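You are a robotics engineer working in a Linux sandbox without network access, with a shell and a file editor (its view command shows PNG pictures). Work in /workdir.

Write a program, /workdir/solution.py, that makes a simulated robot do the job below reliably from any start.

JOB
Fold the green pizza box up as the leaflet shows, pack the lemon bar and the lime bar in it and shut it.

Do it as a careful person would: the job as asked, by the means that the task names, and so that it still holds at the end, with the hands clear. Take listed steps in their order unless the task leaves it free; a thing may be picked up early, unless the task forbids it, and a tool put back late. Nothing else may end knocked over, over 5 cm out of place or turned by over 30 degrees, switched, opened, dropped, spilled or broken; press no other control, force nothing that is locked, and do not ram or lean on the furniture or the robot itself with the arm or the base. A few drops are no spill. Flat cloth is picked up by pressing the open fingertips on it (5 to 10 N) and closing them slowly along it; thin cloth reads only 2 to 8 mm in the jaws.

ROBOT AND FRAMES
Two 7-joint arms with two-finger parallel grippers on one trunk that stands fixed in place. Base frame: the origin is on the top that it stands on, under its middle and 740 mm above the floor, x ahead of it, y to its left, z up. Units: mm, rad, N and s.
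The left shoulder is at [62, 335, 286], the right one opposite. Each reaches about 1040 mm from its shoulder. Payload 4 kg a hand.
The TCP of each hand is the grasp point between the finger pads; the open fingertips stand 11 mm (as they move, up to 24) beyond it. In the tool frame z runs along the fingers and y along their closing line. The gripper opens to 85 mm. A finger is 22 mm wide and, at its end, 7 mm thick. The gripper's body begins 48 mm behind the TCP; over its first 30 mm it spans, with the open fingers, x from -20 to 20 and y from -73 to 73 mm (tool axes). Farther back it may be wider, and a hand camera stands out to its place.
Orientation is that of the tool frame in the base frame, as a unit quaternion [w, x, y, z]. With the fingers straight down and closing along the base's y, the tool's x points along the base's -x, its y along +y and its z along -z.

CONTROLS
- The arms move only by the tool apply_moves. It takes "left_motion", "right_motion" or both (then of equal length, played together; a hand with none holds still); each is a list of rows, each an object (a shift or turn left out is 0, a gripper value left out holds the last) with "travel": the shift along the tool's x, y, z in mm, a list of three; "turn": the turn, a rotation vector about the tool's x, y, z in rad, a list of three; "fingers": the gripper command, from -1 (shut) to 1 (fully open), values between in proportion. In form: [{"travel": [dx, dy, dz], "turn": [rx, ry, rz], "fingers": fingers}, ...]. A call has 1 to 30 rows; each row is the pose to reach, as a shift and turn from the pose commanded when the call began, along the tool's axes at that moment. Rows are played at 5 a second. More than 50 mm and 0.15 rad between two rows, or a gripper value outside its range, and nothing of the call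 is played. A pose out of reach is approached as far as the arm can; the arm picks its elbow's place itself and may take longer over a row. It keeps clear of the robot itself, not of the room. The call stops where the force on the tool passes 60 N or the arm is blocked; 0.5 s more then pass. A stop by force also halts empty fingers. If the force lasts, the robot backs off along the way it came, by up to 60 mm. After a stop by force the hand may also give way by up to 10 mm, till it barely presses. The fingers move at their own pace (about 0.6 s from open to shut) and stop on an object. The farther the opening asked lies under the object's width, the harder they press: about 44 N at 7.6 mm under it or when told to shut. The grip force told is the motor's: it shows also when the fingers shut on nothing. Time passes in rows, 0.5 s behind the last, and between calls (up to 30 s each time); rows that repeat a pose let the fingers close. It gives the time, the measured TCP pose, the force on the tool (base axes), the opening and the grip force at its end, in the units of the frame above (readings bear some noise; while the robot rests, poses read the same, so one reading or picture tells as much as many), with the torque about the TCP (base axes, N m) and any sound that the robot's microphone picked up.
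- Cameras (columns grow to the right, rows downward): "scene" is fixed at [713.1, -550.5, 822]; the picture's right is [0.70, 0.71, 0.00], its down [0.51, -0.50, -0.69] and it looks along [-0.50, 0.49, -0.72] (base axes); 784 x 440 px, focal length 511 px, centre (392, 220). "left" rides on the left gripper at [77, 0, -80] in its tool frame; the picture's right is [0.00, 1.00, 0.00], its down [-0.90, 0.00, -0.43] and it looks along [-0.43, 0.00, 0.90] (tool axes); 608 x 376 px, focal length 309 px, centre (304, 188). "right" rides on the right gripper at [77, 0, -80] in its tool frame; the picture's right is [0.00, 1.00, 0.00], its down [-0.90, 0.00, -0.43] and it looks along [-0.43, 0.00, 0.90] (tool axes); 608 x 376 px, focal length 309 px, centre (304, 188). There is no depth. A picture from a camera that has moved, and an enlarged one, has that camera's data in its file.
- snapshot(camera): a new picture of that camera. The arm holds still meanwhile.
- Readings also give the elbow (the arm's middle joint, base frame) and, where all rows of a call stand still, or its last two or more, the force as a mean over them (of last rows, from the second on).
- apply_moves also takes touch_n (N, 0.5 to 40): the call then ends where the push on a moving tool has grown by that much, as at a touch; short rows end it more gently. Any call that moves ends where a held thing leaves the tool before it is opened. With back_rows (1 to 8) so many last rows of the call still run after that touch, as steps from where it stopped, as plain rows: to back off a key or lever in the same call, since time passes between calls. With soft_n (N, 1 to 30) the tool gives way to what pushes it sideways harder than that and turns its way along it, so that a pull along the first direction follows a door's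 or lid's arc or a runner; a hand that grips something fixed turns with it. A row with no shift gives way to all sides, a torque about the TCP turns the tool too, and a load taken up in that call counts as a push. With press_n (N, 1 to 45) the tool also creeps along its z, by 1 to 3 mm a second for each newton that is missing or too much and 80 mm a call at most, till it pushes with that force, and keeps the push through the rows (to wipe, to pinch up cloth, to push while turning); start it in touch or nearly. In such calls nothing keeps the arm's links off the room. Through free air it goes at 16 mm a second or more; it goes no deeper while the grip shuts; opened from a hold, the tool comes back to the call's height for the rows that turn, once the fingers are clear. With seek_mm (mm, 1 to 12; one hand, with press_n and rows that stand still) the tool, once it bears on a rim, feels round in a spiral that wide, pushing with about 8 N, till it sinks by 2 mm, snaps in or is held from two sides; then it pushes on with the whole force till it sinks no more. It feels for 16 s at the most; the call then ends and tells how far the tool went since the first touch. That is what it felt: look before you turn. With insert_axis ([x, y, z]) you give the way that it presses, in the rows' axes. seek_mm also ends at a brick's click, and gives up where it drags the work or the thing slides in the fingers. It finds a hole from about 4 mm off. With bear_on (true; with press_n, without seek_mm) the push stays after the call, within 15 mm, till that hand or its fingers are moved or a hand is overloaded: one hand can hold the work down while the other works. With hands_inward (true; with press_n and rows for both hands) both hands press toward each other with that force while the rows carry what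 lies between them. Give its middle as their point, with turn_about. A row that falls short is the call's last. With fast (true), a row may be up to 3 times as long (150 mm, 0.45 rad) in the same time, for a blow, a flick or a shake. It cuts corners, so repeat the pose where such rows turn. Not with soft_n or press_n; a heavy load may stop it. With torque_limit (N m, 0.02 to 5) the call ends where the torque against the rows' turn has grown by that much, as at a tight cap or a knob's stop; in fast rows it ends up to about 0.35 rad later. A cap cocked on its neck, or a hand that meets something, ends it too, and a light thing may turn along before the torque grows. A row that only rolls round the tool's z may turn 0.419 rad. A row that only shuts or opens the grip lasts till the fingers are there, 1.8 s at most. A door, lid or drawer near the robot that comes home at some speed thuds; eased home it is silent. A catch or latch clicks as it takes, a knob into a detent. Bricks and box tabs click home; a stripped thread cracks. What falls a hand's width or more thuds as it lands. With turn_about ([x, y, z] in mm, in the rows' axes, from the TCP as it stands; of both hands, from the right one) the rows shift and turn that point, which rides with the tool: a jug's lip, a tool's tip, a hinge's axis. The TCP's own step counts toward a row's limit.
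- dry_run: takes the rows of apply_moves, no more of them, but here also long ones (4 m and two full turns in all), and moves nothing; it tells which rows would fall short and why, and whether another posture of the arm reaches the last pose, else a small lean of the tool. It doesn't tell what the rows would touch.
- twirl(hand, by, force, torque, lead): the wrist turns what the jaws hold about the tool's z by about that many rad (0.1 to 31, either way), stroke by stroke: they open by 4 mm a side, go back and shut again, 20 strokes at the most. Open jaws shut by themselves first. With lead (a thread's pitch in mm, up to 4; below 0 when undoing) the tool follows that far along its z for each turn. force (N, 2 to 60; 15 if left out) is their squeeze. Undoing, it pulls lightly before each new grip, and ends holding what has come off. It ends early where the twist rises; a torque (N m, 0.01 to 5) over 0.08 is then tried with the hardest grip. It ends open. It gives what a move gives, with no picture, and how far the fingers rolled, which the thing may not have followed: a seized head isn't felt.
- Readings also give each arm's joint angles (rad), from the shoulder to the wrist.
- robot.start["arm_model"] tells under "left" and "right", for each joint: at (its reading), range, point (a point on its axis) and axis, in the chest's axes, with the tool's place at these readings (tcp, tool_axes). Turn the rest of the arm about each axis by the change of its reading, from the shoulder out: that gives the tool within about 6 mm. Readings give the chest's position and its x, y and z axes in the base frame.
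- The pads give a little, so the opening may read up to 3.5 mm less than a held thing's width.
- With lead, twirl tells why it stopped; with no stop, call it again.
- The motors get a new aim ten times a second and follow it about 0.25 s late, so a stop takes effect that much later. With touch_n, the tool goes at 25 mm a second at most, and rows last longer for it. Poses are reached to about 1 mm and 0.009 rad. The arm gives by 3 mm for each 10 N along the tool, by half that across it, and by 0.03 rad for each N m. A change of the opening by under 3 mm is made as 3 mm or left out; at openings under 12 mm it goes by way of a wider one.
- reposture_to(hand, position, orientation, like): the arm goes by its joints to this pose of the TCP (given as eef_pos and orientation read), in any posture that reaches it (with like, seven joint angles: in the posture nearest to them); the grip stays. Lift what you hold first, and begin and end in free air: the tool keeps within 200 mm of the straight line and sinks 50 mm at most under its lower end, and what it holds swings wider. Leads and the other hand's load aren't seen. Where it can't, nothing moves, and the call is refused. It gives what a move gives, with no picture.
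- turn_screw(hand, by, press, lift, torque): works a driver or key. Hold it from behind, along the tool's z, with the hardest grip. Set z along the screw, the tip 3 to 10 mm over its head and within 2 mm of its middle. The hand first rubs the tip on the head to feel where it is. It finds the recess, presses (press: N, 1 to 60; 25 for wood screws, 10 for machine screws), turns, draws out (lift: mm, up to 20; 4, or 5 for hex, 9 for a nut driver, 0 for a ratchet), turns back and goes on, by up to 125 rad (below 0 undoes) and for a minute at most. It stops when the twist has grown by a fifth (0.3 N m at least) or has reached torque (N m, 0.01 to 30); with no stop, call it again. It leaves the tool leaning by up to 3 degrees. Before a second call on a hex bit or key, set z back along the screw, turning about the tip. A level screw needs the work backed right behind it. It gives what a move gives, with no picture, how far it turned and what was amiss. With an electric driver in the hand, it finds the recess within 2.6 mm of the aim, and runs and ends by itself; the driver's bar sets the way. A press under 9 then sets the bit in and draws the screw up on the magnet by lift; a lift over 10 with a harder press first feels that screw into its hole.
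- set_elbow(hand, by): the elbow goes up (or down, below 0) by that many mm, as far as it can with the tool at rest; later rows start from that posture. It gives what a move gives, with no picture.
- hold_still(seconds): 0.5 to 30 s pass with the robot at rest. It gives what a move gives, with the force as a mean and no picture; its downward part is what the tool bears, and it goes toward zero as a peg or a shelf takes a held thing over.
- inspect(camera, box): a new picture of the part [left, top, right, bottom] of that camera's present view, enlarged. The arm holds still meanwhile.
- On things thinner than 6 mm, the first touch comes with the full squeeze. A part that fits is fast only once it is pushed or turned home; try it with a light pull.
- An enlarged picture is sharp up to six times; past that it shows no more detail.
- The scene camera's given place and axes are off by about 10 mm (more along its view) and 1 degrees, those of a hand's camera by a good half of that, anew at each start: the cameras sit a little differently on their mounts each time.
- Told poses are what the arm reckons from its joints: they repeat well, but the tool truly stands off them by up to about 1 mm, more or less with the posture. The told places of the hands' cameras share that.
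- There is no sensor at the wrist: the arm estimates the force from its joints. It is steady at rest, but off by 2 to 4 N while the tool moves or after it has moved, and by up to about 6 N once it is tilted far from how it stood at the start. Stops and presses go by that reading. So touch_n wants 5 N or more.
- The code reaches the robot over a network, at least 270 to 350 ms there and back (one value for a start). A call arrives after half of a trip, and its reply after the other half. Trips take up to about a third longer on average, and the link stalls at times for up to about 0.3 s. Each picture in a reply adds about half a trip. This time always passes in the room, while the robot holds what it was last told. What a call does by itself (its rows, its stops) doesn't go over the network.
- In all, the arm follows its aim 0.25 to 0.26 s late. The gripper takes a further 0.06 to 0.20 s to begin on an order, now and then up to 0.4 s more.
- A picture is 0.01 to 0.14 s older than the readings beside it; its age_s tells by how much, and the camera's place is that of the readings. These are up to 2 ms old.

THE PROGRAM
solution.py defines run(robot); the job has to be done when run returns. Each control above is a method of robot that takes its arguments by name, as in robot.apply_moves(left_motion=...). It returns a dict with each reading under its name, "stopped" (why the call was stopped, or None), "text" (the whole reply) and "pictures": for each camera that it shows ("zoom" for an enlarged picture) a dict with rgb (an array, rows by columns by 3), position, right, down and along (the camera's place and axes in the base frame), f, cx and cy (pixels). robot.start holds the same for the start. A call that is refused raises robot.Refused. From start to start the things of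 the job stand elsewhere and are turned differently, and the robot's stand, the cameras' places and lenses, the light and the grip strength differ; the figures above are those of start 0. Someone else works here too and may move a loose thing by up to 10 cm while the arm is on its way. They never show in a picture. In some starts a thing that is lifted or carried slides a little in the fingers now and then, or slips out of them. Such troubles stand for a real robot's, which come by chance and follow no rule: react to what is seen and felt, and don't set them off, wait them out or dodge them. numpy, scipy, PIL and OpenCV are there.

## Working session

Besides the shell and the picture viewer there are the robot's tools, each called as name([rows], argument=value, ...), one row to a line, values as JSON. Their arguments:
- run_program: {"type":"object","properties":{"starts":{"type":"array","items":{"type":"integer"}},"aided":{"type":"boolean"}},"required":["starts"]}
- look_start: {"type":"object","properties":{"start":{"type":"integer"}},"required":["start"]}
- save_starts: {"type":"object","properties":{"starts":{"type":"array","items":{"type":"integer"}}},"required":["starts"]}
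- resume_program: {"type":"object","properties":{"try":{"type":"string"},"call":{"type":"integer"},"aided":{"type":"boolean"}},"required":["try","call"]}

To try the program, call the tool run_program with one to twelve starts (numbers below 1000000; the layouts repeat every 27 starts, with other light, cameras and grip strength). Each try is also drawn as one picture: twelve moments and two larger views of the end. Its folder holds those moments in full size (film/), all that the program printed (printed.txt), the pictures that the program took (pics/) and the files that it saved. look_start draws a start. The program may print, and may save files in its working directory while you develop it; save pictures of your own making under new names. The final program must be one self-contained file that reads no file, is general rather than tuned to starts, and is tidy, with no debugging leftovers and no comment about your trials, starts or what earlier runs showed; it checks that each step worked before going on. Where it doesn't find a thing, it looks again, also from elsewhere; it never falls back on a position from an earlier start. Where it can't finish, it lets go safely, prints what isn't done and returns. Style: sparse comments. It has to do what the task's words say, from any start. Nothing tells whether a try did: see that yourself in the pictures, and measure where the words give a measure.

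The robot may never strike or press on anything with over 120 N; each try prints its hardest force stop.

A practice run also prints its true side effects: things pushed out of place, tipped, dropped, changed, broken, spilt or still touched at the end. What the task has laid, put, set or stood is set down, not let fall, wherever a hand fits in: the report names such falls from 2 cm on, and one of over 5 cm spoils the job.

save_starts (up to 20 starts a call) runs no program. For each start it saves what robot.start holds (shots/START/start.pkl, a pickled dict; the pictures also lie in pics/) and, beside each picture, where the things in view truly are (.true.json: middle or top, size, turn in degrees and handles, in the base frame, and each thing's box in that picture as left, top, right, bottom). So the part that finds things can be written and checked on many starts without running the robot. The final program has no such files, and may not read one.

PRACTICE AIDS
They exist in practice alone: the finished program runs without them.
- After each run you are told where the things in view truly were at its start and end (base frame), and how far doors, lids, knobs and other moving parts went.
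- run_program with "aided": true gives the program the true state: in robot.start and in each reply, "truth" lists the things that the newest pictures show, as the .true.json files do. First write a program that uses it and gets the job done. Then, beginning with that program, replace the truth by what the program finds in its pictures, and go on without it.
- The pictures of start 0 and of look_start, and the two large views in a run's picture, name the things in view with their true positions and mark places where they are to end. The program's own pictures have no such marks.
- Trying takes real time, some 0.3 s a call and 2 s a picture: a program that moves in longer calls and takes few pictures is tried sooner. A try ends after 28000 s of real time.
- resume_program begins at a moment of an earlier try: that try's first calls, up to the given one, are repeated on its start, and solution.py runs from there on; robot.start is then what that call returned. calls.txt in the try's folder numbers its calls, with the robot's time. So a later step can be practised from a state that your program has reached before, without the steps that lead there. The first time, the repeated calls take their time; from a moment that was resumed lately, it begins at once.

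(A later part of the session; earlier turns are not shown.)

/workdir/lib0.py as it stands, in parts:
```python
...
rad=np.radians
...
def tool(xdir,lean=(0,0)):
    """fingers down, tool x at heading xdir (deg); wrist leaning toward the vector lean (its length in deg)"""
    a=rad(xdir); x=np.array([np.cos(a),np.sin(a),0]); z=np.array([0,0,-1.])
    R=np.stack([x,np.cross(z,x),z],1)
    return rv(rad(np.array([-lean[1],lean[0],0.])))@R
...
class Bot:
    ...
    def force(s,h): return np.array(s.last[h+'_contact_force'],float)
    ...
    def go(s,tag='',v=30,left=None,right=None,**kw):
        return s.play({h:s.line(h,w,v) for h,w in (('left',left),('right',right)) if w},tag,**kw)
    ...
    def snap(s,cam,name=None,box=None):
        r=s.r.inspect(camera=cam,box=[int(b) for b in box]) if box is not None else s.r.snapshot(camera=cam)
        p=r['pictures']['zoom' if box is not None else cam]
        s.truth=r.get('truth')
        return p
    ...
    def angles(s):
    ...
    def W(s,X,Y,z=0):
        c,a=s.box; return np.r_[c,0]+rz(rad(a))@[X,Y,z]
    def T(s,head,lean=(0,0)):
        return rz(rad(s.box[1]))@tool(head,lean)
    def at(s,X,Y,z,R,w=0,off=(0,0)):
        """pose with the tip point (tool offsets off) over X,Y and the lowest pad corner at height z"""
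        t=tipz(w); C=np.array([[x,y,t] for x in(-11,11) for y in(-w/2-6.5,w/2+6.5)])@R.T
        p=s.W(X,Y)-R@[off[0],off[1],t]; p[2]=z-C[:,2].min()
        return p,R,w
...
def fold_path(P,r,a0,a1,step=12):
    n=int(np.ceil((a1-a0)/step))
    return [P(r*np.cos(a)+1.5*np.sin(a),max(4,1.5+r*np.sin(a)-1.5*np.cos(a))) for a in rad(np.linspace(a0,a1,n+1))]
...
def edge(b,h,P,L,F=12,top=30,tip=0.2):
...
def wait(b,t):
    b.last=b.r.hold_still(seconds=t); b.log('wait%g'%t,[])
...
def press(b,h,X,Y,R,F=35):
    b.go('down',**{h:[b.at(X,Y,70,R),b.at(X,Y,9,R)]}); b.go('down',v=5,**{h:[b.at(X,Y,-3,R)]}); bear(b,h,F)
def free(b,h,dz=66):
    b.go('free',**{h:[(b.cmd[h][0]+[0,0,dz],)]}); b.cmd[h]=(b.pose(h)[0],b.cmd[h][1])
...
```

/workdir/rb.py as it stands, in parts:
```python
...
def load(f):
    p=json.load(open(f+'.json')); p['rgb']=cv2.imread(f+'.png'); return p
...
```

```bash
cd /workdir; python - <<'EOF'
import json,glob
d=json.load(open(glob.glob('/workdir/shots/26/pics/*scene.true.json')[0]))
print(type(d),list(d)[:5])
L=d['things'] if 'things' in d else list(d.values())[0]
for t in L:
    if 'bar' in t['name'] or t['name']=='green pizza box': print(t)
for i in range(27):
    o={}
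    for f in glob.glob(f'/workdir/shots/{i}/pics/*.true.json'):
        d=json.load(open(f)); L=d['things'] if 'things' in d else list(d.values())[0]
        for t in L:
            if 'green pizza box ' not in t['name']: o[t['name']]=([int(v) for v in t.get('centre',t.get('top'))[:2]],int(t.get('yaw',0)))
    print(i,' '.join(f"{k[-9:] if 'bar' in k or 'pizza' in k else k}{v[0]}y{v[1]}" for k,v in sorted(o.items())))
EOF
```

```text
<class 'dict'> ['time_s', 'things']
{'name': 'green pizza box', 'centre': [203.0, -123.0, 2.0], 'size': [153.0, 163.0, 3.0], 'yaw': 179.0, 'tilt': 0, 'foot_top_z': [0.0, 3.0], 'box': [311, 218, 414, 319]}
{'name': 'lemon bar', 'centre': [242.0, 140.0, 10.0], 'size': [49.0, 109.0, 19.0], 'yaw': -119.0, 'tilt': 0, 'foot_top_z': [0.0, 19.0], 'box': [447, 310, 505, 364]}
{'name': 'lime bar', 'centre': [19.0, 144.0, 10.0], 'size': [49.0, 109.0, 19.0], 'yaw': 160.0, 'tilt': 0, 'foot_top_z': [0.0, 19.0], 'box': [488, 210, 544, 263]}
0 green lolly mould[590, 784]y0 pizza box[149, -112]y-168 lemon bar[288, 205]y-160 lime bar[45, 204]y-53
1 pizza box[100, -145]y-178 lemon bar[177, 213]y21 lime bar[53, 192]y7
2 pizza box[166, 53]y-17 leaflet[440, 133]y-93 lemon bar[26, -195]y34 lime bar[173, -292]y-170 loaf tin[495, -280]y-84
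3 pizza box[202, -124]y-158 lemon bar[236, 179]y-165 lime bar[-1, 116]y-96
4 pizza box[160, -157]y-169 lemon bar[208, 263]y161 lime bar[152, 138]y-118
5 pizza box[50, 179]y5 leaflet[343, 239]y-86 lemon bar[18, -181]y175 lime bar[272, -172]y82 loaf tin[445, -230]y-84
6 pizza box[189, -163]y-167 lemon bar[156, 161]y-44 lime bar[27, 184]y-128
7 pizza box[101, -161]y-172 lemon bar[104, 98]y91 lime bar[70, 198]y117
8 pizza box[216, -129]y-177 lemon bar[168, 221]y142 lime bar[8, 149]y-79
9 pizza box[155, -154]y168 lemon bar[247, 161]y-146 lime bar[40, 167]y72
10 pizza box[206, -179]y-163 lemon bar[149, 112]y-126 lime bar[20, 144]y136
11 pizza box[174, -176]y171 lemon bar[134, 115]y98 lime bar[159, 227]y-47
12 pizza box[188, -116]y-167 lemon bar[226, 226]y-40 lime bar[115, 125]y-11
13 pizza box[237, -127]y-176 lemon bar[230, 144]y155 lime bar[69, 211]y21
14 pizza box[182, -98]y-151 lemon bar[169, 279]y-168 lime bar[235, 110]y-108
15 pizza box[217, 118]y17 leaflet[467, 216]y-87 lemon bar[22, -172]y-178 lime bar[317, -205]y129 loaf tin[495, -280]y-84
16 pizza box[48, 151]y2 leaflet[357, 196]y-87 lemon bar[58, -177]y4 lime bar[263, -208]y-58 loaf tin[445, -230]y-84
17 pizza box[187, 111]y-3 leaflet[428, 165]y-89 lemon bar[45, -147]y51 lime bar[212, -126]y83 loaf tin[445, -230]y-84
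18 pizza box[167, 1]y12 leaflet[440, 198]y-100 lemon bar[-5, -216]y-19 lime bar[181, -254]y-12 loaf tin[495, -280]y-84
19 pizza box[161, 138]y-3 leaflet[430, 244]y-93 lemon bar[216, -281]y22 lime bar[42, -147]y68 loaf tin[495, -280]y-84
20 pizza box[87, -158]y-171 lemon bar[287, 126]y-17 lime bar[170, 142]y-85
21 pizza box[222, 272]y170 lemon bar[161, 528]y-73 lime bar[30, 652]y30 loaf tin[-245, 630]y96
22 pizza box[215, -148]y-174 lemon bar[206, 187]y-61 lime bar[199, 90]y93
23 pizza box[179, 78]y36 leaflet[477, 81]y-91 lemon bar[-1, -163]y154 lime bar[140, -189]y177 loaf tin[495, -280]y-84
24 pizza box[232, -163]y179 lemon bar[255, 114]y42 lime bar[124, 127]y-9
25 pizza box[148, -166]y-165 lemon bar[259, 112]y108 lime bar[202, 260]y86
26 pizza box[203, -123]y179 lemon bar[242, 140]y-119 lime bar[19, 144]y160
```

View /workdir/v/r0.png

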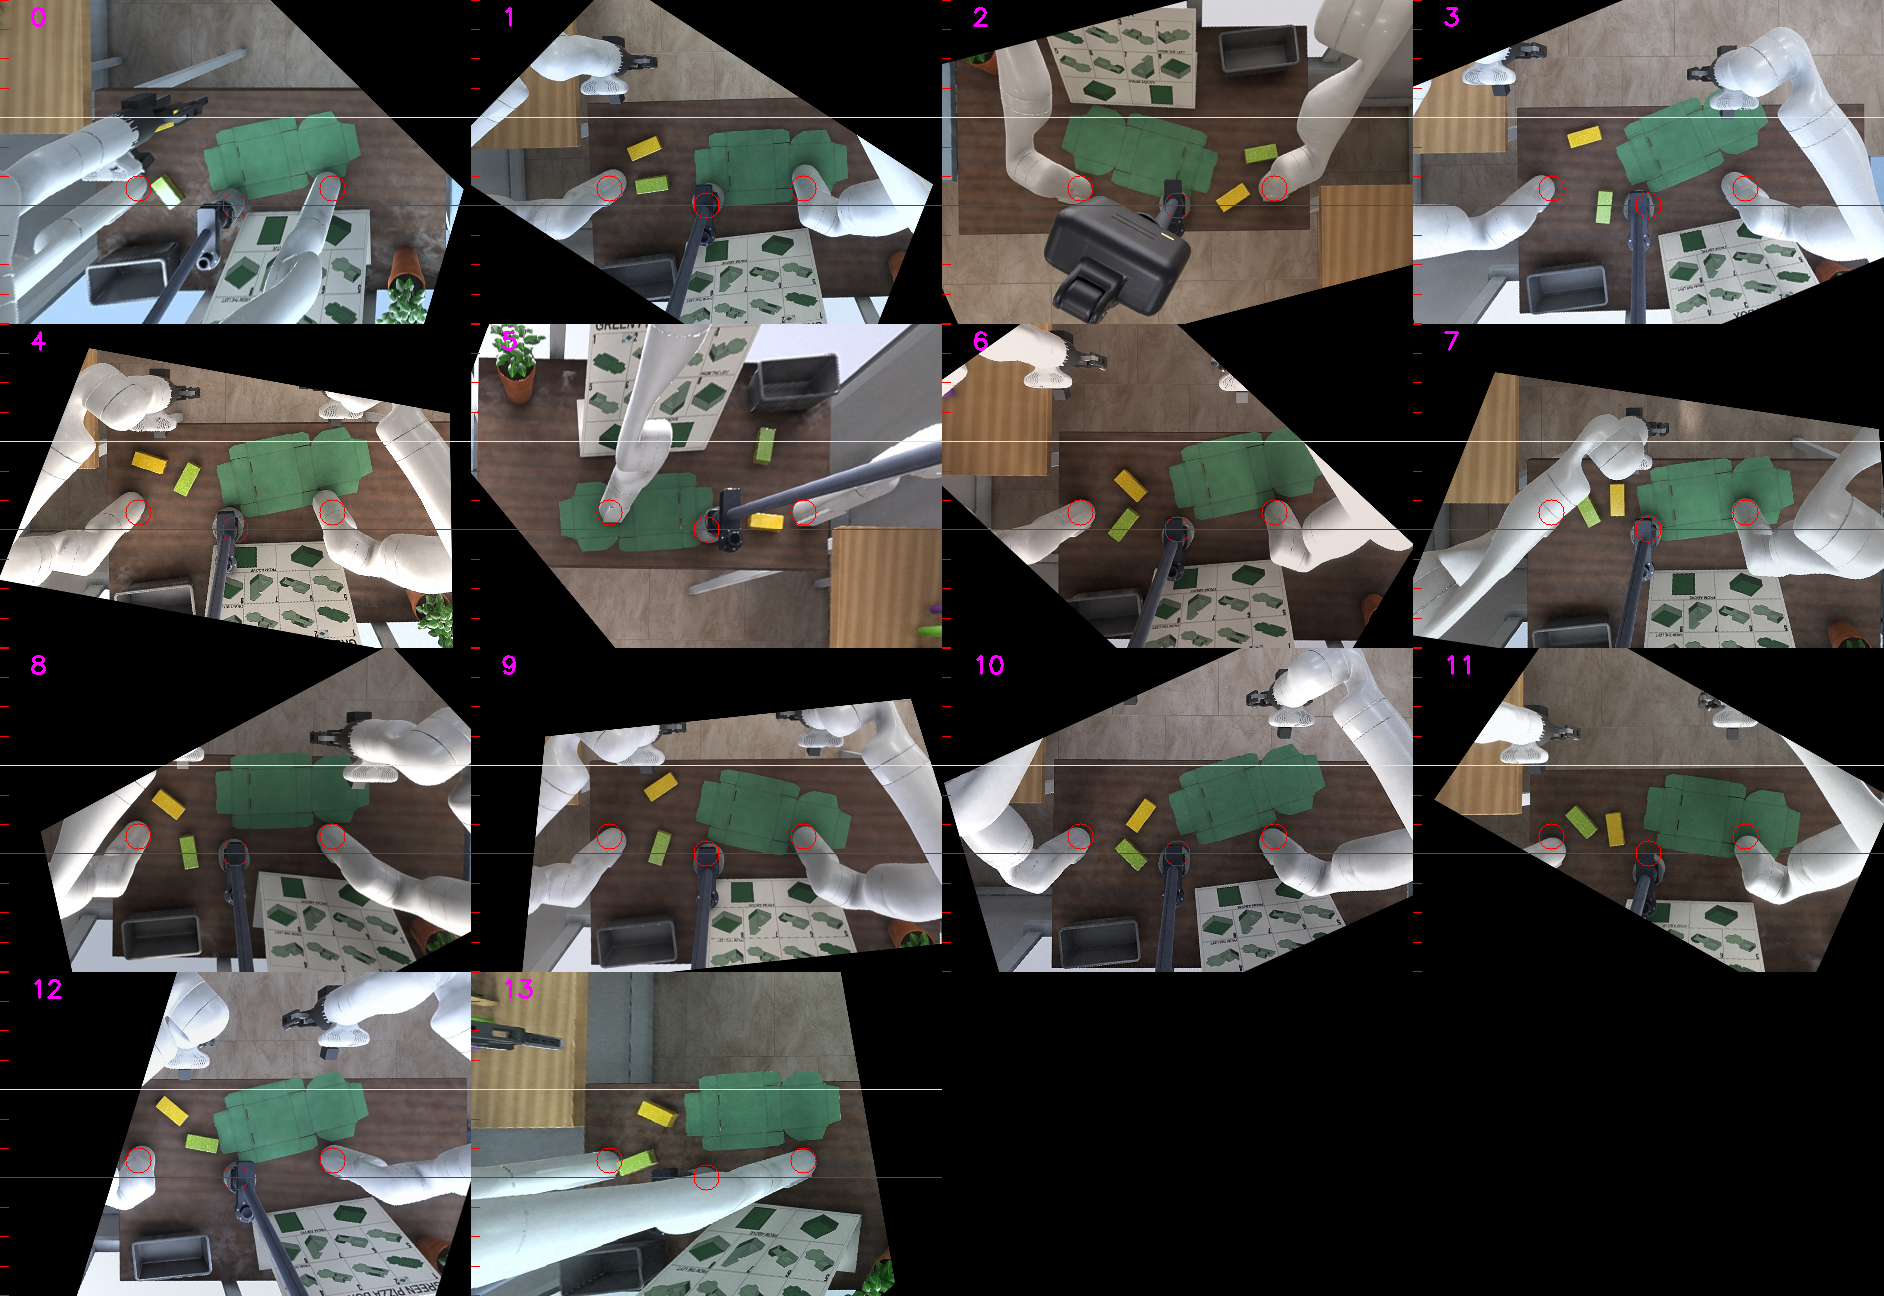

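View /workdir/v/r1.png

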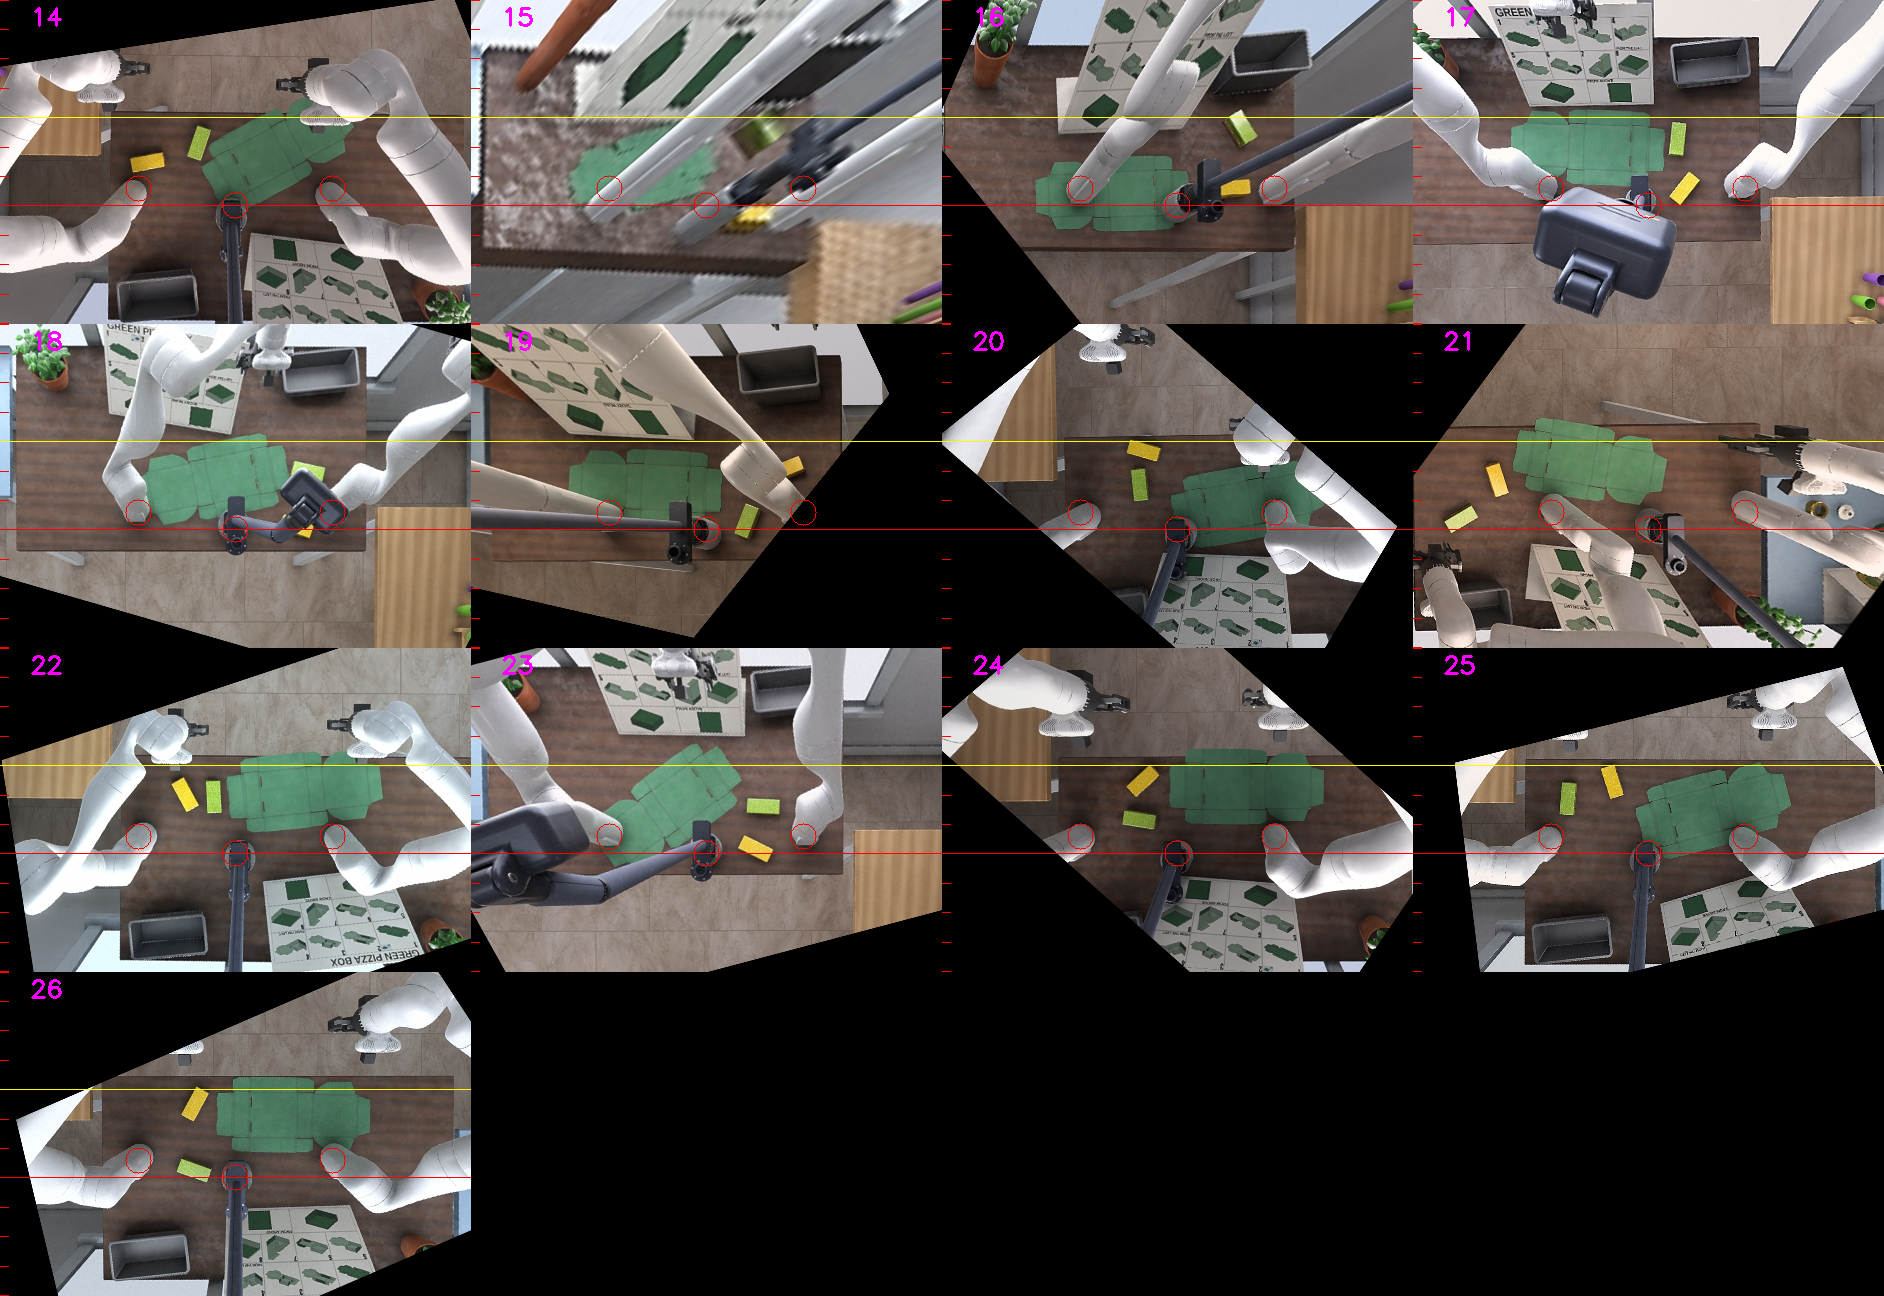

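```bash
cd /workdir; cat > e32.py <<'EOF'
def run(robot):
    b=Bot(robot); b.snap('scene'); b.angles(); b.box=b.tbox
    b.go(right=[([330,-200,150],)])
    # bar
    R=tool(151)
    b.go(left=[([200,40,130],tool(90),85),([242,140,110],R,85)])
    b.go('down',left=[([242,140,24],R,70)])
    for w in (52,49,46,30):
        b.go('grip',left=[(None,None,w),(None,),(None,)]); print(b.last['left_gripper_force'],b.last['left_gripper_width'])
    f0=b.force('left')
    b.go('lift',left=[([242,140,40],)]); wait(b,1); print(b.last['left_contact_force'])
    b.go('carry',left=[([30,215,40],tool(90,(0,-22)))]) if 0 else None
    p=b.W(32,0,90)
    b.go('carry',left=[([242,140,90],),(p,tool(89))])
    b.go('set',v=15,left=[(b.W(32,0,27),)])
    b.go('open',left=[(None,None,60),(None,),(None,)])
    b.go('up',left=[(b.W(32,0,90),)])
    b.snap('scene'); b.angles(); b.box=b.tbox
    S=lambda z,w:(b.W(0,-78,z),b.T(0),w)
    b.go('to',left=[S(100,30)]); b.go('in',left=[S(45,30)])
    b.go('pinch',left=[S(45,4),(None,),(None,)])
    b.box=(np.array([200,80.]),180)
    b.go('drag',v=15,left=[S(45,4)])
    b.go('open',left=[S(45,30),(None,),(None,),S(100,30)])
    b.snap('scene'); b.angles()
EOF
cat lib0.py e32.py > solution.py
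```

```text
(no output)
```

resume_program(try="043_start26", call=139, aided=true)

```text
start 26: the program ran to its end; ended at 354 s after 21 calls; force stops 0; side effects: lemon bar broken; picture: runs/044_start26/film.png
truly, at the start (base frame, mm): green pizza box middle [203.0, -123.0, 2.0], turned 179.0 degrees; lemon bar middle [242.0, 140.0, 10.0], turned -119.0 degrees; green pizza box inside top [203.0, -125.0, 3.0], turned 179.0 degrees; lime bar middle [19.0, 144.0, 10.0], turned 160.0 degrees; green pizza box left back ear middle [303.0, -231.0, 2.0], turned to 0.0 degrees (shut 90.0, open 0.0); green pizza box left lid wing middle [291.0, -337.0, 2.0], turned to 0.0 degrees (shut 90.0, open 0.0); green pizza box left front ear middle [307.0, -17.0, 2.0], turned to -0.0 degrees (shut 90.0, open 0.0); green pizza box left side middle [305.0, -125.0, 2.0], turned to -0.0 degrees (shut 90.0, open 0.0); green pizza box lid middle [200.0, -332.0, 2.0], turned to 0.0 degrees (shut 90.0, open 0.0); green pizza box back wall middle [201.0, -230.0, 2.0], turned to -0.0 degrees (shut 90.0, open 0.0); green pizza box inner wall middle [206.0, 42.0, 2.0], turned to 0.0 degrees (shut 90.0, open 0.0); green pizza box lid flap middle [198.0, -429.0, 2.0], turned to 0.0 degrees (shut 90.0, open 0.0); green pizza box wall top middle [205.0, 13.0, 2.0], turned to -0.0 degrees (shut 90.0, open 0.0); green pizza box front wall middle [205.0, -16.0, 2.0], turned to -0.0 degrees (shut 90.0, open 0.0); green pizza box right lid wing middle [108.0, -334.0, 2.0], turned to 0.0 degrees (shut 90.0, open 0.0); green pizza box right back ear middle [99.0, -228.0, 2.0], turned to 0.0 degrees (shut 90.0, open 0.0)
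truly, at the end (base frame, mm): green pizza box middle [200.0, 79.0, 2.0], turned -180.0 degrees; lemon bar middle [168.0, 78.0, 13.0], turned -180.0 degrees; green pizza box inside top [200.0, 77.0, 3.0], turned -180.0 degrees; lime bar middle [19.0, 144.0, 10.0], turned 160.0 degrees; green pizza box wall top middle [200.0, 158.0, 53.0], turned to 81.8 degrees (shut 90.0, open 0.0); green pizza box inner wall middle [200.0, 154.0, 28.0], turned to 97.3 degrees (shut 90.0, open 0.0); green pizza box front wall middle [200.0, 161.0, 27.0], turned to 89.5 degrees (shut 90.0, open 0.0); green pizza box right front ear middle [152.0, 157.0, 27.0], turned to 89.6 degrees (shut 90.0, open 0.0); green pizza box right side middle [123.0, 79.0, 27.0], turned to 89.4 degrees (shut 90.0, open 0.0); green pizza box left side middle [277.0, 79.0, 27.0], turned to 88.9 degrees (shut 90.0, open 0.0); green pizza box left lid wing middle [292.0, -133.0, 2.0], turned to 0.1 degrees (shut 90.0, open 0.0); green pizza box right back ear middle [152.0, 3.0, 27.0], turned to 93.9 degrees (shut 90.0, open 0.0); green pizza box left back ear middle [249.0, -1.0, 28.0], turned to 85.9 degrees (shut 90.0, open 0.0); green pizza box lid flap middle [201.0, -227.0, 2.0], turned to 0.0 degrees (shut 90.0, open 0.0); green pizza box lid middle [200.0, -130.0, 2.0], turned to -0.0 degrees (shut 90.0, open 0.0); green pizza box back wall middle [200.0, -28.0, 2.0], turned to 0.0 degrees (shut 90.0, open 0.0)
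truly, parts that move: green pizza box left back ear turns from 90 (shut) to 0 (open) degrees: 0 at the start, 0 to 86.1 on the way, 85.9 at the end; green pizza box left lid wing turns from 90 (shut) to 0 (open) degrees: 0 at the start, 0 to 0.1 on the way, 0.1 at the end; green pizza box left front ear turns from 90 (shut) to 0 (open) degrees: -0 at the start, -0 to 89.6 on the way, 89.6 at the end; green pizza box left side turns from 90 (shut) to 0 (open) degrees: -0 at the start, -0 to 88.9 on the way, 88.9 at the end; green pizza box lid turns from 90 (shut) to 0 (open) degrees: 0 at the start, -0.4 to 0.1 on the way, -0 at the end; green pizza box back wall turns from 90 (shut) to 0 (open) degrees: -0 at the start, -1.3 to 0.5 on the way, 0 at the end; green pizza box inner wall turns from 90 (shut) to 0 (open) degrees: 0 at the start, 0 to 110.4 on the way, 97.3 at the end; green pizza box lid flap turns from 90 (shut) to 0 (open) degrees: 0 at the start, 0 to 0 on the way, 0 at the end
      T: pizza box=[214, -127, 2]y178 lemon bar=[242, 140, 10]y-119 lime bar=[19, 144, 10]y160 WT=83 RFE=90 IW=96 FW=90 LS=89 LFE=90 RS=90 LBE=86 RBE=94 BW=-0
[323] grip |L e(0 0 0) w52 F(2 -2 -2) |R F(-3 0 0)
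0.2 52.0
[324] grip |L e(0 0 0) w49 F(2 -2 -1) |R F(-3 0 0)
0.6 49.2
[326] grip |L e(0 0 0) w46 F(2 -2 -1) |R F(-3 0 0)
1.2 46.5
[328] grip |L e(0 0 2) w34 F(2 -2 3) |R F(-3 0 0)
10.3 33.5
[329] lift |L e(0 -1 0) w34 F(1 -2 -4) |R F(-3 0 0)
      T: lemon bar=[242, 139, 25]y-119
[330] wait1 |L F(1 -2 -3) |R F(-3 -1 0)
      T: lemon bar=[242, 139, 24]y-119
[1.2, -1.7, -3.0]
[334] carry |L e(0 0 -1) w34 F(0 -1 -1) |R F(-3 0 0)
      T: lemon bar=[181, -126, 74]y179
[336] set |L e(0 -2 4) w34 F(0 -1 9) |R F(-3 -1 0)
      T: lemon bar=[181, -127, 15]y179t1 BW=0 L=-0
[338] open |L e(0 -2 4) w60 F(1 -3 0) |R F(-3 -1 0)
      T: pizza box=[209, -126, 2]y179 lemon bar=[178, -127, 13]y179 RS=89 L=0
[339] up |L e(0 0 -1) w60 F(1 0 0) |R F(-3 -1 0)
[344] in |L e(0 0 0) w30 F(2 -1 0) |R F(-3 -1 0)
[346] pinch |L e(0 0 -1) w10 F(2 0 0) |R F(-3 -1 0)
      T: pizza box=[209, -127, 2]y179 WT=84 IW=97
[352] drag |L e(1 -1 1) w10 F(2 -2 0) |R F(-3 -1 0)
      T: pizza box=[200, 79, 2]y-180t1 lemon bar=[168, 78, 13]y-180t1 WT=83 BW=1
[354] open |L e(0 0 0) w30 F(0 -1 0) |R F(-3 -1 0)
      T: pizza box=[200, 79, 2]y-180 lemon bar=[168, 78, 13]y-180 WT=82
```

```bash
cd /workdir
cat > e33.py <<'EOF'
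def run(robot):
    b=Bot(robot); b.snap('scene'); b.angles(); b.box=b.tbox
    b.go(left=[b.at(40,120,90,b.T(0,(12,0)))],right=[b.at(-130,225,90,b.T(180,(-10,0)))])
    cfg=(('right','left',-1,b.T(180),b.T(0,(12,0))),('left','right',1,b.T(0),b.T(180,(-14,0))))
    for h,o,sx,R,H in cfg:
        P=lambda u,z:b.at(sx*(72+u),215,z,R,0,(-11,0))
        b.go(**{h:[P(49,70),P(49,20)]})
        press(b,o,-36*sx,205,H,38)
        way=edge(b,h,P,43)
        b.go('fold',v=8,**{h:way+fold_path(P,34,45,168)}); wait(b,5)
        b.go('back',v=20,**{h:[P(-15,44),P(22,44)]})
        wait(b,2)
        b.go(**{h:[P(22,70)]})
        free(b,o)
    b.box=b.tbox
    R=b.T(90,(-13,0))
    P=lambda u,z:b.at(-30,284+u,z,R,0,(-11,0))
    b.go('to',left=[b.at(60,130,80,b.T(-45)),b.at(10,160,80,b.T(-90,(0,-12)))],right=[b.at(-40,280,80,b.T(135,(-13,0))),P(50,70)])
    press(b,'left',10,190,b.T(-90,(0,-12)),38)
    way=edge(b,'right',P,44)
    b.go('fold',v=8,right=way+fold_path(P,34,45,175)); wait(b,5)
    b.go('back',v=20,right=[P(-15,48),P(22,48)]); wait(b,2)
    free(b,'left')
EOF
cat lib0.py e33.py > solution.py; tail -1 runs/044_start26/calls.txt
```

```text
160 353.9 s snapshot
```

resume_program(try="044_start26", call=160, aided=true)

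```text
start 26: the program ran to its end; ended at 453 s after 44 calls; force stops 0; side effects: lemon bar broken; picture: runs/045_start26/film.png
truly, at the start (base frame, mm): green pizza box middle [203.0, -123.0, 2.0], turned 179.0 degrees; lemon bar middle [242.0, 140.0, 10.0], turned -119.0 degrees; green pizza box inside top [203.0, -125.0, 3.0], turned 179.0 degrees; lime bar middle [19.0, 144.0, 10.0], turned 160.0 degrees; green pizza box left back ear middle [303.0, -231.0, 2.0], turned to 0.0 degrees (shut 90.0, open 0.0); green pizza box left lid wing middle [291.0, -337.0, 2.0], turned to 0.0 degrees (shut 90.0, open 0.0); green pizza box left front ear middle [307.0, -17.0, 2.0], turned to -0.0 degrees (shut 90.0, open 0.0); green pizza box left side middle [305.0, -125.0, 2.0], turned to -0.0 degrees (shut 90.0, open 0.0); green pizza box lid middle [200.0, -332.0, 2.0], turned to 0.0 degrees (shut 90.0, open 0.0); green pizza box back wall middle [201.0, -230.0, 2.0], turned to -0.0 degrees (shut 90.0, open 0.0); green pizza box inner wall middle [206.0, 42.0, 2.0], turned to 0.0 degrees (shut 90.0, open 0.0); green pizza box lid flap middle [198.0, -429.0, 2.0], turned to 0.0 degrees (shut 90.0, open 0.0); green pizza box wall top middle [205.0, 13.0, 2.0], turned to -0.0 degrees (shut 90.0, open 0.0); green pizza box front wall middle [205.0, -16.0, 2.0], turned to -0.0 degrees (shut 90.0, open 0.0); green pizza box right lid wing middle [108.0, -334.0, 2.0], turned to 0.0 degrees (shut 90.0, open 0.0); green pizza box right back ear middle [99.0, -228.0, 2.0], turned to 0.0 degrees (shut 90.0, open 0.0)
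truly, at the end (base frame, mm): green pizza box middle [200.0, 78.0, 2.0], turned -180.0 degrees; lemon bar middle [168.0, 77.0, 13.0], turned -180.0 degrees; green pizza box inside top [200.0, 77.0, 3.0], turned -180.0 degrees; lime bar middle [19.0, 144.0, 10.0], turned 160.0 degrees; green pizza box lid flap middle [201.0, -203.0, 22.0], turned to 101.4 degrees (shut 90.0, open 0.0); green pizza box lid middle [201.0, -131.0, 2.0], turned to 0.0 degrees (shut 90.0, open 0.0); green pizza box right lid wing middle [131.0, -134.0, 21.0], turned to 97.1 degrees (shut 90.0, open 0.0); green pizza box left lid wing middle [270.0, -134.0, 21.0], turned to 96.8 degrees (shut 90.0, open 0.0); green pizza box back wall middle [200.0, -29.0, 2.0], turned to -0.0 degrees (shut 90.0, open 0.0); green pizza box right side middle [123.0, 78.0, 27.0], turned to 89.4 degrees (shut 90.0, open 0.0); green pizza box inner wall middle [200.0, 153.0, 28.0], turned to 97.4 degrees (shut 90.0, open 0.0); green pizza box wall top middle [200.0, 157.0, 53.0], turned to 81.7 degrees (shut 90.0, open 0.0); green pizza box right front ear middle [152.0, 157.0, 27.0], turned to 89.6 degrees (shut 90.0, open 0.0); green pizza box front wall middle [200.0, 160.0, 27.0], turned to 89.5 degrees (shut 90.0, open 0.0); leaflet middle [-207.0, -176.0, 133.0], turned 92.0 degrees
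truly, parts that move: green pizza box left back ear turns from 90 (shut) to 0 (open) degrees: 0 at the start, 0 to 86 on the way, 85.9 at the end; green pizza box left lid wing turns from 90 (shut) to 0 (open) degrees: 0 at the start, -0.1 to 164.8 on the way, 96.8 at the end; green pizza box left front ear turns from 90 (shut) to 0 (open) degrees: -0 at the start, -0 to -0 on the way, -0 at the end; green pizza box left side turns from 90 (shut) to 0 (open) degrees: -0 at the start, -0 to 88.9 on the way, 88.8 at the end; green pizza box lid turns from 90 (shut) to 0 (open) degrees: 0 at the start, -0.3 to 0.2 on the way, 0 at the end; green pizza box back wall turns from 90 (shut) to 0 (open) degrees: -0 at the start, -0.2 to 0.5 on the way, -0 at the end; green pizza box inner wall turns from 90 (shut) to 0 (open) degrees: 0 at the start, 0 to 97.4 on the way, 97.4 at the end; green pizza box lid flap turns from 90 (shut) to 0 (open) degrees: 0 at the start, 0 to 172 on the way, 101.4 at the end
      T: pizza box=[200, 79, 2]y-180 lemon bar=[168, 78, 13]y-180 lime bar=[19, 144, 10]y160 WT=82 IW=97 FW=90 RFE=90 RS=89 LS=89 RBE=94 LBE=86
[363] bear |L e(0 0 0) w0 F(-2 10 39) |R F(-1 -3 1)
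      T: RLW=1 BW=-0
      T: LLW=-0
      T: LLW=0
[369] edge1 |L F(-2 10 39) |R e(6 0 1) w0 F(9 -3 0)
      T: LLW=1
[371] lift |L F(-2 10 39) |R e(0 0 0) w0 F(-2 0 1)
      T: LLW=6
[375] fold |L F(-2 10 38) |R e(1 1 2) w0 F(1 2 4)
      T: LLW=164
[381] wait5 |L F(-2 9 38) |R F(1 2 4)
      T: LLW=165
[382] back |L F(-2 9 38) |R e(-1 0 0) w0 F(-3 0 2)
      T: LLW=97
[385] wait2 |L F(-1 8 38) |R F(-3 0 2)
      T: BW=0
      T: BW=-0
[395] bear |L F(0 -1 -1) |R e(0 0 0) w0 F(0 -4 39)
      T: RLW=-0
      T: RLW=0
[400] edge1 |L e(-5 -1 0) w0 F(-6 -1 -1) |R F(0 -4 39)
[401] edge1 |L e(-7 -1 0) w0 F(-11 0 0) |R F(-1 -4 38)
[403] lift |L e(0 -1 0) w0 F(2 -1 -1) |R F(0 -4 38)
      T: RLW=4
[408] fold |L e(0 -1 2) w0 F(1 -2 3) |R F(0 -4 38)
      T: RLW=165
[413] wait5 |L F(0 -2 2) |R F(0 -4 39)
[415] back |L e(0 -1 0) w0 F(1 0 -1) |R F(0 -4 39)
      T: RLW=97
[418] wait2 |L F(1 0 -1) |R F(0 -4 39)
      T: BW=0
[428] bear |L e(0 0 0) w0 F(-1 12 36) |R F(-1 1 2)
      T: BW=-0
[435] edge1 |L F(-1 11 36) |R e(-1 -6 1) w0 F(0 -21 4)
[437] lift |L F(-1 11 36) |R e(-1 0 0) w0 F(-2 0 4)
      T: LF=7
[441] fold |L F(-1 11 36) |R e(0 0 0) w0 F(-1 -4 4)
      T: LF=172
[447] wait5 |L F(-1 11 36) |R F(-1 -3 4)
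      T: pizza box=[200, 78, 2]y-180
[449] back |L F(0 10 36) |R e(-1 0 0) w0 F(-2 0 1)
      T: LF=102
[452] wait2 |L F(0 10 36) |R F(-2 0 1)
      T: lemon bar=[168, 77, 13]y-180 LF=101
      T: BW=0
```

```bash
cd /workdir
cat > e34.py <<'EOF'
def run(robot):
    b=Bot(robot); b.snap('scene'); b.angles(); b.box=b.tbox
    R=b.T(90,(-13,0))
    P=lambda u,z:b.at(-30,81.5+u,z,R,0,(-11,0))
    H=b.T(-90,(0,-12))
    press(b,'left',-20,-20,H,25)
    b.go('to',right=[P(215,48),P(215,8)]); b.go('to',v=5,right=[P(215,1)])
    b.go('in',v=5,right=[P(201.5,1)])
    arc=lambda A:[P(r*np.cos(rad(a))+1.5*np.sin(rad(a)),1+r*np.sin(rad(a))) for a,r in A]
    b.go('lift',v=12,right=arc([(3,201),(6,201),(10,201)]))
    b.go('lift',v=20,right=arc([(20,201),(30,201),(40,201)]))
    b.go('lift',v=20,right=arc([(50,201),(60,199),(70,195),(80,190),(90,185),(93,185)])); wait(b,5)
    b.go('back',v=20,right=arc([(80,190),(70,195),(60,200),(50,205),(45,210)])); wait(b,2)
    free(b,'left',70); b.box=b.tbox
    b.go('to',left=[b.at(0,-110,80,H),b.at(0,-95,30,H)])
    b.go('lift',v=20,right=arc([(50,205),(60,199),(70,195),(80,190),(90,185)]))
    Q=lambda A,r=130:[P(-r*np.sin(rad(a))+1.5*np.cos(rad(a)),52.5+r*np.cos(rad(a))+1.5*np.sin(rad(a))) for a in A]
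    b.go('shut',v=15,right=Q([10,20,30,40]))
    b.go('shut',v=15,left=[b.at(0,-150,60,H)])
    b.go('shut',v=15,right=Q([50,60,68]))
    b.go('shut',v=10,right=Q([74,80]))
    b.go('shut',v=10,right=Q([85,90]))
    b.go('shut',v=10,right=Q([92.5])); wait(b,8)
    b.go('off',v=15,right=Q([85,70,50])); wait(b,5)
EOF
cat lib0.py e34.py > solution.py; tail -1 runs/045_start26/calls.txt
```

```text
204 452.9 s apply_moves
```

resume_program(try="045_start26", call=204, aided=true)

```text
start 26: the program crashed; ended at 485 s after 15 calls; force stops 0; side effects: lemon bar broken; picture: runs/046_start26/film.png
truly, at the start (base frame, mm): green pizza box middle [203.0, -123.0, 2.0], turned 179.0 degrees; lemon bar middle [242.0, 140.0, 10.0], turned -119.0 degrees; green pizza box inside top [203.0, -125.0, 3.0], turned 179.0 degrees; lime bar middle [19.0, 144.0, 10.0], turned 160.0 degrees; green pizza box left back ear middle [303.0, -231.0, 2.0], turned to 0.0 degrees (shut 90.0, open 0.0); green pizza box left lid wing middle [291.0, -337.0, 2.0], turned to 0.0 degrees (shut 90.0, open 0.0); green pizza box left front ear middle [307.0, -17.0, 2.0], turned to -0.0 degrees (shut 90.0, open 0.0); green pizza box left side middle [305.0, -125.0, 2.0], turned to -0.0 degrees (shut 90.0, open 0.0); green pizza box lid middle [200.0, -332.0, 2.0], turned to 0.0 degrees (shut 90.0, open 0.0); green pizza box back wall middle [201.0, -230.0, 2.0], turned to -0.0 degrees (shut 90.0, open 0.0); green pizza box inner wall middle [206.0, 42.0, 2.0], turned to 0.0 degrees (shut 90.0, open 0.0); green pizza box lid flap middle [198.0, -429.0, 2.0], turned to 0.0 degrees (shut 90.0, open 0.0); green pizza box wall top middle [205.0, 13.0, 2.0], turned to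 -0.0 degrees (shut 90.0, open 0.0); green pizza box front wall middle [205.0, -16.0, 2.0], turned to -0.0 degrees (shut 90.0, open 0.0); green pizza box right lid wing middle [108.0, -334.0, 2.0], turned to 0.0 degrees (shut 90.0, open 0.0); green pizza box right back ear middle [99.0, -228.0, 2.0], turned to 0.0 degrees (shut 90.0, open 0.0)
truly, at the end (base frame, mm): green pizza box middle [200.0, 78.0, 2.0], turned -180.0 degrees; lemon bar middle [168.0, 77.0, 13.0], turned -180.0 degrees; green pizza box inside top [200.0, 76.0, 3.0], turned -180.0 degrees; lime bar middle [19.0, 144.0, 10.0], turned 160.0 degrees; green pizza box wall top middle [200.0, 156.0, 53.0], turned to 81.7 degrees (shut 90.0, open 0.0); green pizza box inner wall middle [200.0, 152.0, 28.0], turned to 97.5 degrees (shut 90.0, open 0.0); green pizza box front wall middle [200.0, 159.0, 27.0], turned to 89.5 degrees (shut 90.0, open 0.0); green pizza box right front ear middle [152.0, 156.0, 27.0], turned to 89.6 degrees (shut 90.0, open 0.0); green pizza box left side middle [277.0, 78.0, 27.0], turned to 88.8 degrees (shut 90.0, open 0.0); green pizza box right side middle [123.0, 77.0, 27.0], turned to 89.4 degrees (shut 90.0, open 0.0); green pizza box lid flap middle [201.0, -200.0, 42.0], turned to 101.5 degrees (shut 90.0, open 0.0); green pizza box left lid wing middle [270.0, -132.0, 33.0], turned to 96.7 degrees (shut 90.0, open 0.0); green pizza box left back ear middle [249.0, -2.0, 28.0], turned to 85.9 degrees (shut 90.0, open 0.0); green pizza box right back ear middle [152.0, 1.0, 27.0], turned to 93.8 degrees (shut 90.0, open 0.0); green pizza box lid middle [201.0, -131.0, 13.0], turned to 2.5 degrees (shut 90.0, open 0.0); green pizza box right lid wing middle [131.0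, -132.0, 33.0], turned to 97.0 degrees (shut 90.0, open 0.0)
truly, parts that move: green pizza box left back ear turns from 90 (shut) to 0 (open) degrees: 0 at the start, 0 to 85.9 on the way, 85.9 at the end; green pizza box left lid wing turns from 90 (shut) to 0 (open) degrees: 0 at the start, -0.1 to 164.8 on the way, 96.7 at the end; green pizza box left front ear turns from 90 (shut) to 0 (open) degrees: -0 at the start, -0 to -0 on the way, -0 at the end; green pizza box left side turns from 90 (shut) to 0 (open) degrees: -0 at the start, -0 to 88.9 on the way, 88.8 at the end; green pizza box lid turns from 90 (shut) to 0 (open) degrees: 0 at the start, -0.1 to 7.5 on the way, 2.5 at the end; green pizza box back wall turns from 90 (shut) to 0 (open) degrees: -0 at the start, -0.2 to 4 on the way, 3.8 at the end; green pizza box inner wall turns from 90 (shut) to 0 (open) degrees: 0 at the start, 0 to 97.5 on the way, 97.5 at the end; green pizza box lid flap turns from 90 (shut) to 0 (open) degrees: 0 at the start, 0 to 172 on the way, 101.5 at the end
      T: pizza box=[200, 78, 2]y-180 lemon bar=[168, 77, 13]y-180 lime bar=[19, 144, 10]y160 LF=101 RLW=97 LLW=97 RBE=94 LBE=86 RS=89 LS=89 IW=97 WT=82 RFE=90
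      T: FW=90
[460] bear |L e(0 0 0) w0 F(-2 4 25) |R F(-2 0 1)
[463] in |L F(-2 3 24) |R e(0 -3 0) w0 F(-2 -9 4)
      T: LF=103 L=-0
[465] lift |L F(-2 4 24) |R e(0 -3 0) w0 F(-2 -8 0)
      T: pizza box=[200, 78, 1]y-180 lemon bar=[168, 77, 12]y-180 LF=106 L=8 BW=4
[467] lift |L F(-2 4 24) |R e(1 0 0) w0 F(-2 -2 -2)
      T: LF=102 L=3
[470] lift |L F(-2 3 24) |R e(1 0 0) w0 F(0 -3 2)
[476] wait5 |L F(-2 3 24) |R F(0 -3 2)
      T: IW=98
[478] back |L F(-2 3 24) |R e(0 0 0) w0 F(-2 0 1)
[481] wait2 |L F(-2 3 24) |R F(-2 0 1)
      T: pizza box=[200, 78, 2]y-180 lemon bar=[168, 77, 13]y-180
[485] to |L e(15 -43 41) w0 F(2 -2 -2) |R F(-2 0 1) left hand out of reach, approached as far as the arm can: row 2 (row 2: joint 4 at its end (1 is at the shoulder); short by 13.0 mm and 0.0 rad)
{'left': ([-0.271, 0.808, -1.508, 2.527, 1.236, 0.757, 2.555], [346.0, 421.1, 581.0]), 'right': ([0.902, 0.18, 0.363, 2.194, -0.216, 0.988, -1.974], [112.0, -273.1, 698.9])}
Traceback (most recent call last):
  File "solution.py", line 240, in run
    b.go('to',left=[b.at(0,-110,80,H),b.at(0,-95,30,H)])
    ~~~~^^^^^^^^^^^^^^^^^^^^^^^^^^^^^^^^^^^^^^^^^^^^^^^^
  File "solution.py", line 113, in go
    return s.play({h:s.line(h,w,v) for h,w in (('left',left),('right',right)) if w},tag,**kw)
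           ~~~~~~^^^^^^^^^^^^^^^^^^^^^^^^^^^^^^^^^^^^^^^^^^^^^^^^^^^^^^^^^^^^^^^^^^^^^^^^^^^^
  File "solution.py", line 85, in play
    print({h:(s.last[h+'_joint angles'],s.last[h+'_elbow']) for h in HANDS}); raise Short()
                                                                              ^^^^^^^^^^^^^
<run_path>.Short
```

```bash
cd /workdir; cat > e35.py <<'EOF'
def run(robot):
    b=Bot(robot); b.snap('scene'); b.angles(); b.box=b.tbox
    G=b.T(180)
    Q=lambda d,a,z=0:b.at(-73.5-d,81.5+186*np.cos(rad(a)),z+186*np.sin(rad(a)),G,0,(-11,0))
    H=b.T(-90,(0,10))
    b.go('to',right=[b.at(-70,300,75,b.T(135,(-13,0))),Q(15,0,70),Q(8,0,20)])
    press(b,'left',-20,10,b.T(-90,(0,-3)),35)
    b.go('to',v=6,right=[Q(8,0,.5)])
    b.go('in',v=5,right=[Q(-3,0,.5)])
    b.go('lift',v=12,right=[Q(-3,6),Q(-3,13)]); 
    b.go('again',v=12,right=[Q(5,13),Q(5,5,-10),Q(-3,5,-10)])
    b.go('lift',v=20,right=[Q(-3,a,-10) for a in (15,25,35,45)])
    b.go('lift',v=20,right=[Q(-3,a,-10) for a in (55,65,75,85,92)]); wait(b,5)
    b.go('off',v=20,right=[Q(-3,a,-10) for a in (80,70,60)]+[Q(15,60,-10)]); wait(b,2)
    R=b.T(90,(-5,0))
    P=lambda u,z:b.at(0,81.5+u,z,R,0,(-11,0))
    arc=lambda A:[P(r*np.cos(rad(a))+1.5*np.sin(rad(a)),1+r*np.sin(rad(a))) for a,r in A]
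    b.go('to',right=[b.at(-100,280,150,b.T(135,(-13,0))),P(170,145)])
    b.go('lift',v=20,right=arc([(50,205),(60,199),(70,195),(80,190),(90,185)]))
    free(b,'left',70); b.box=b.tbox
    Q=lambda A,r=130:[P(-r*np.sin(rad(a))+1.5*np.cos(rad(a)),52.5+r*np.cos(rad(a))+1.5*np.sin(rad(a))) for a in A]
    b.go('to',left=[b.at(-60,-150,120,b.T(-90,(-20,0)))])
    b.go('shut',v=15,right=Q([10,20,30,40]))
    b.go('shut',v=15,right=Q([50,60,68]))
    b.go('shut',v=10,right=Q([74,80]))
    b.go('shut',v=10,right=Q([85,90]))
    b.go('shut',v=10,right=Q([92.5])); wait(b,8)
    b.go('off',v=15,right=Q([85,70,50])); wait(b,5)
EOF
cat lib0.py e35.py > solution.py
```

```text
(no output)
```

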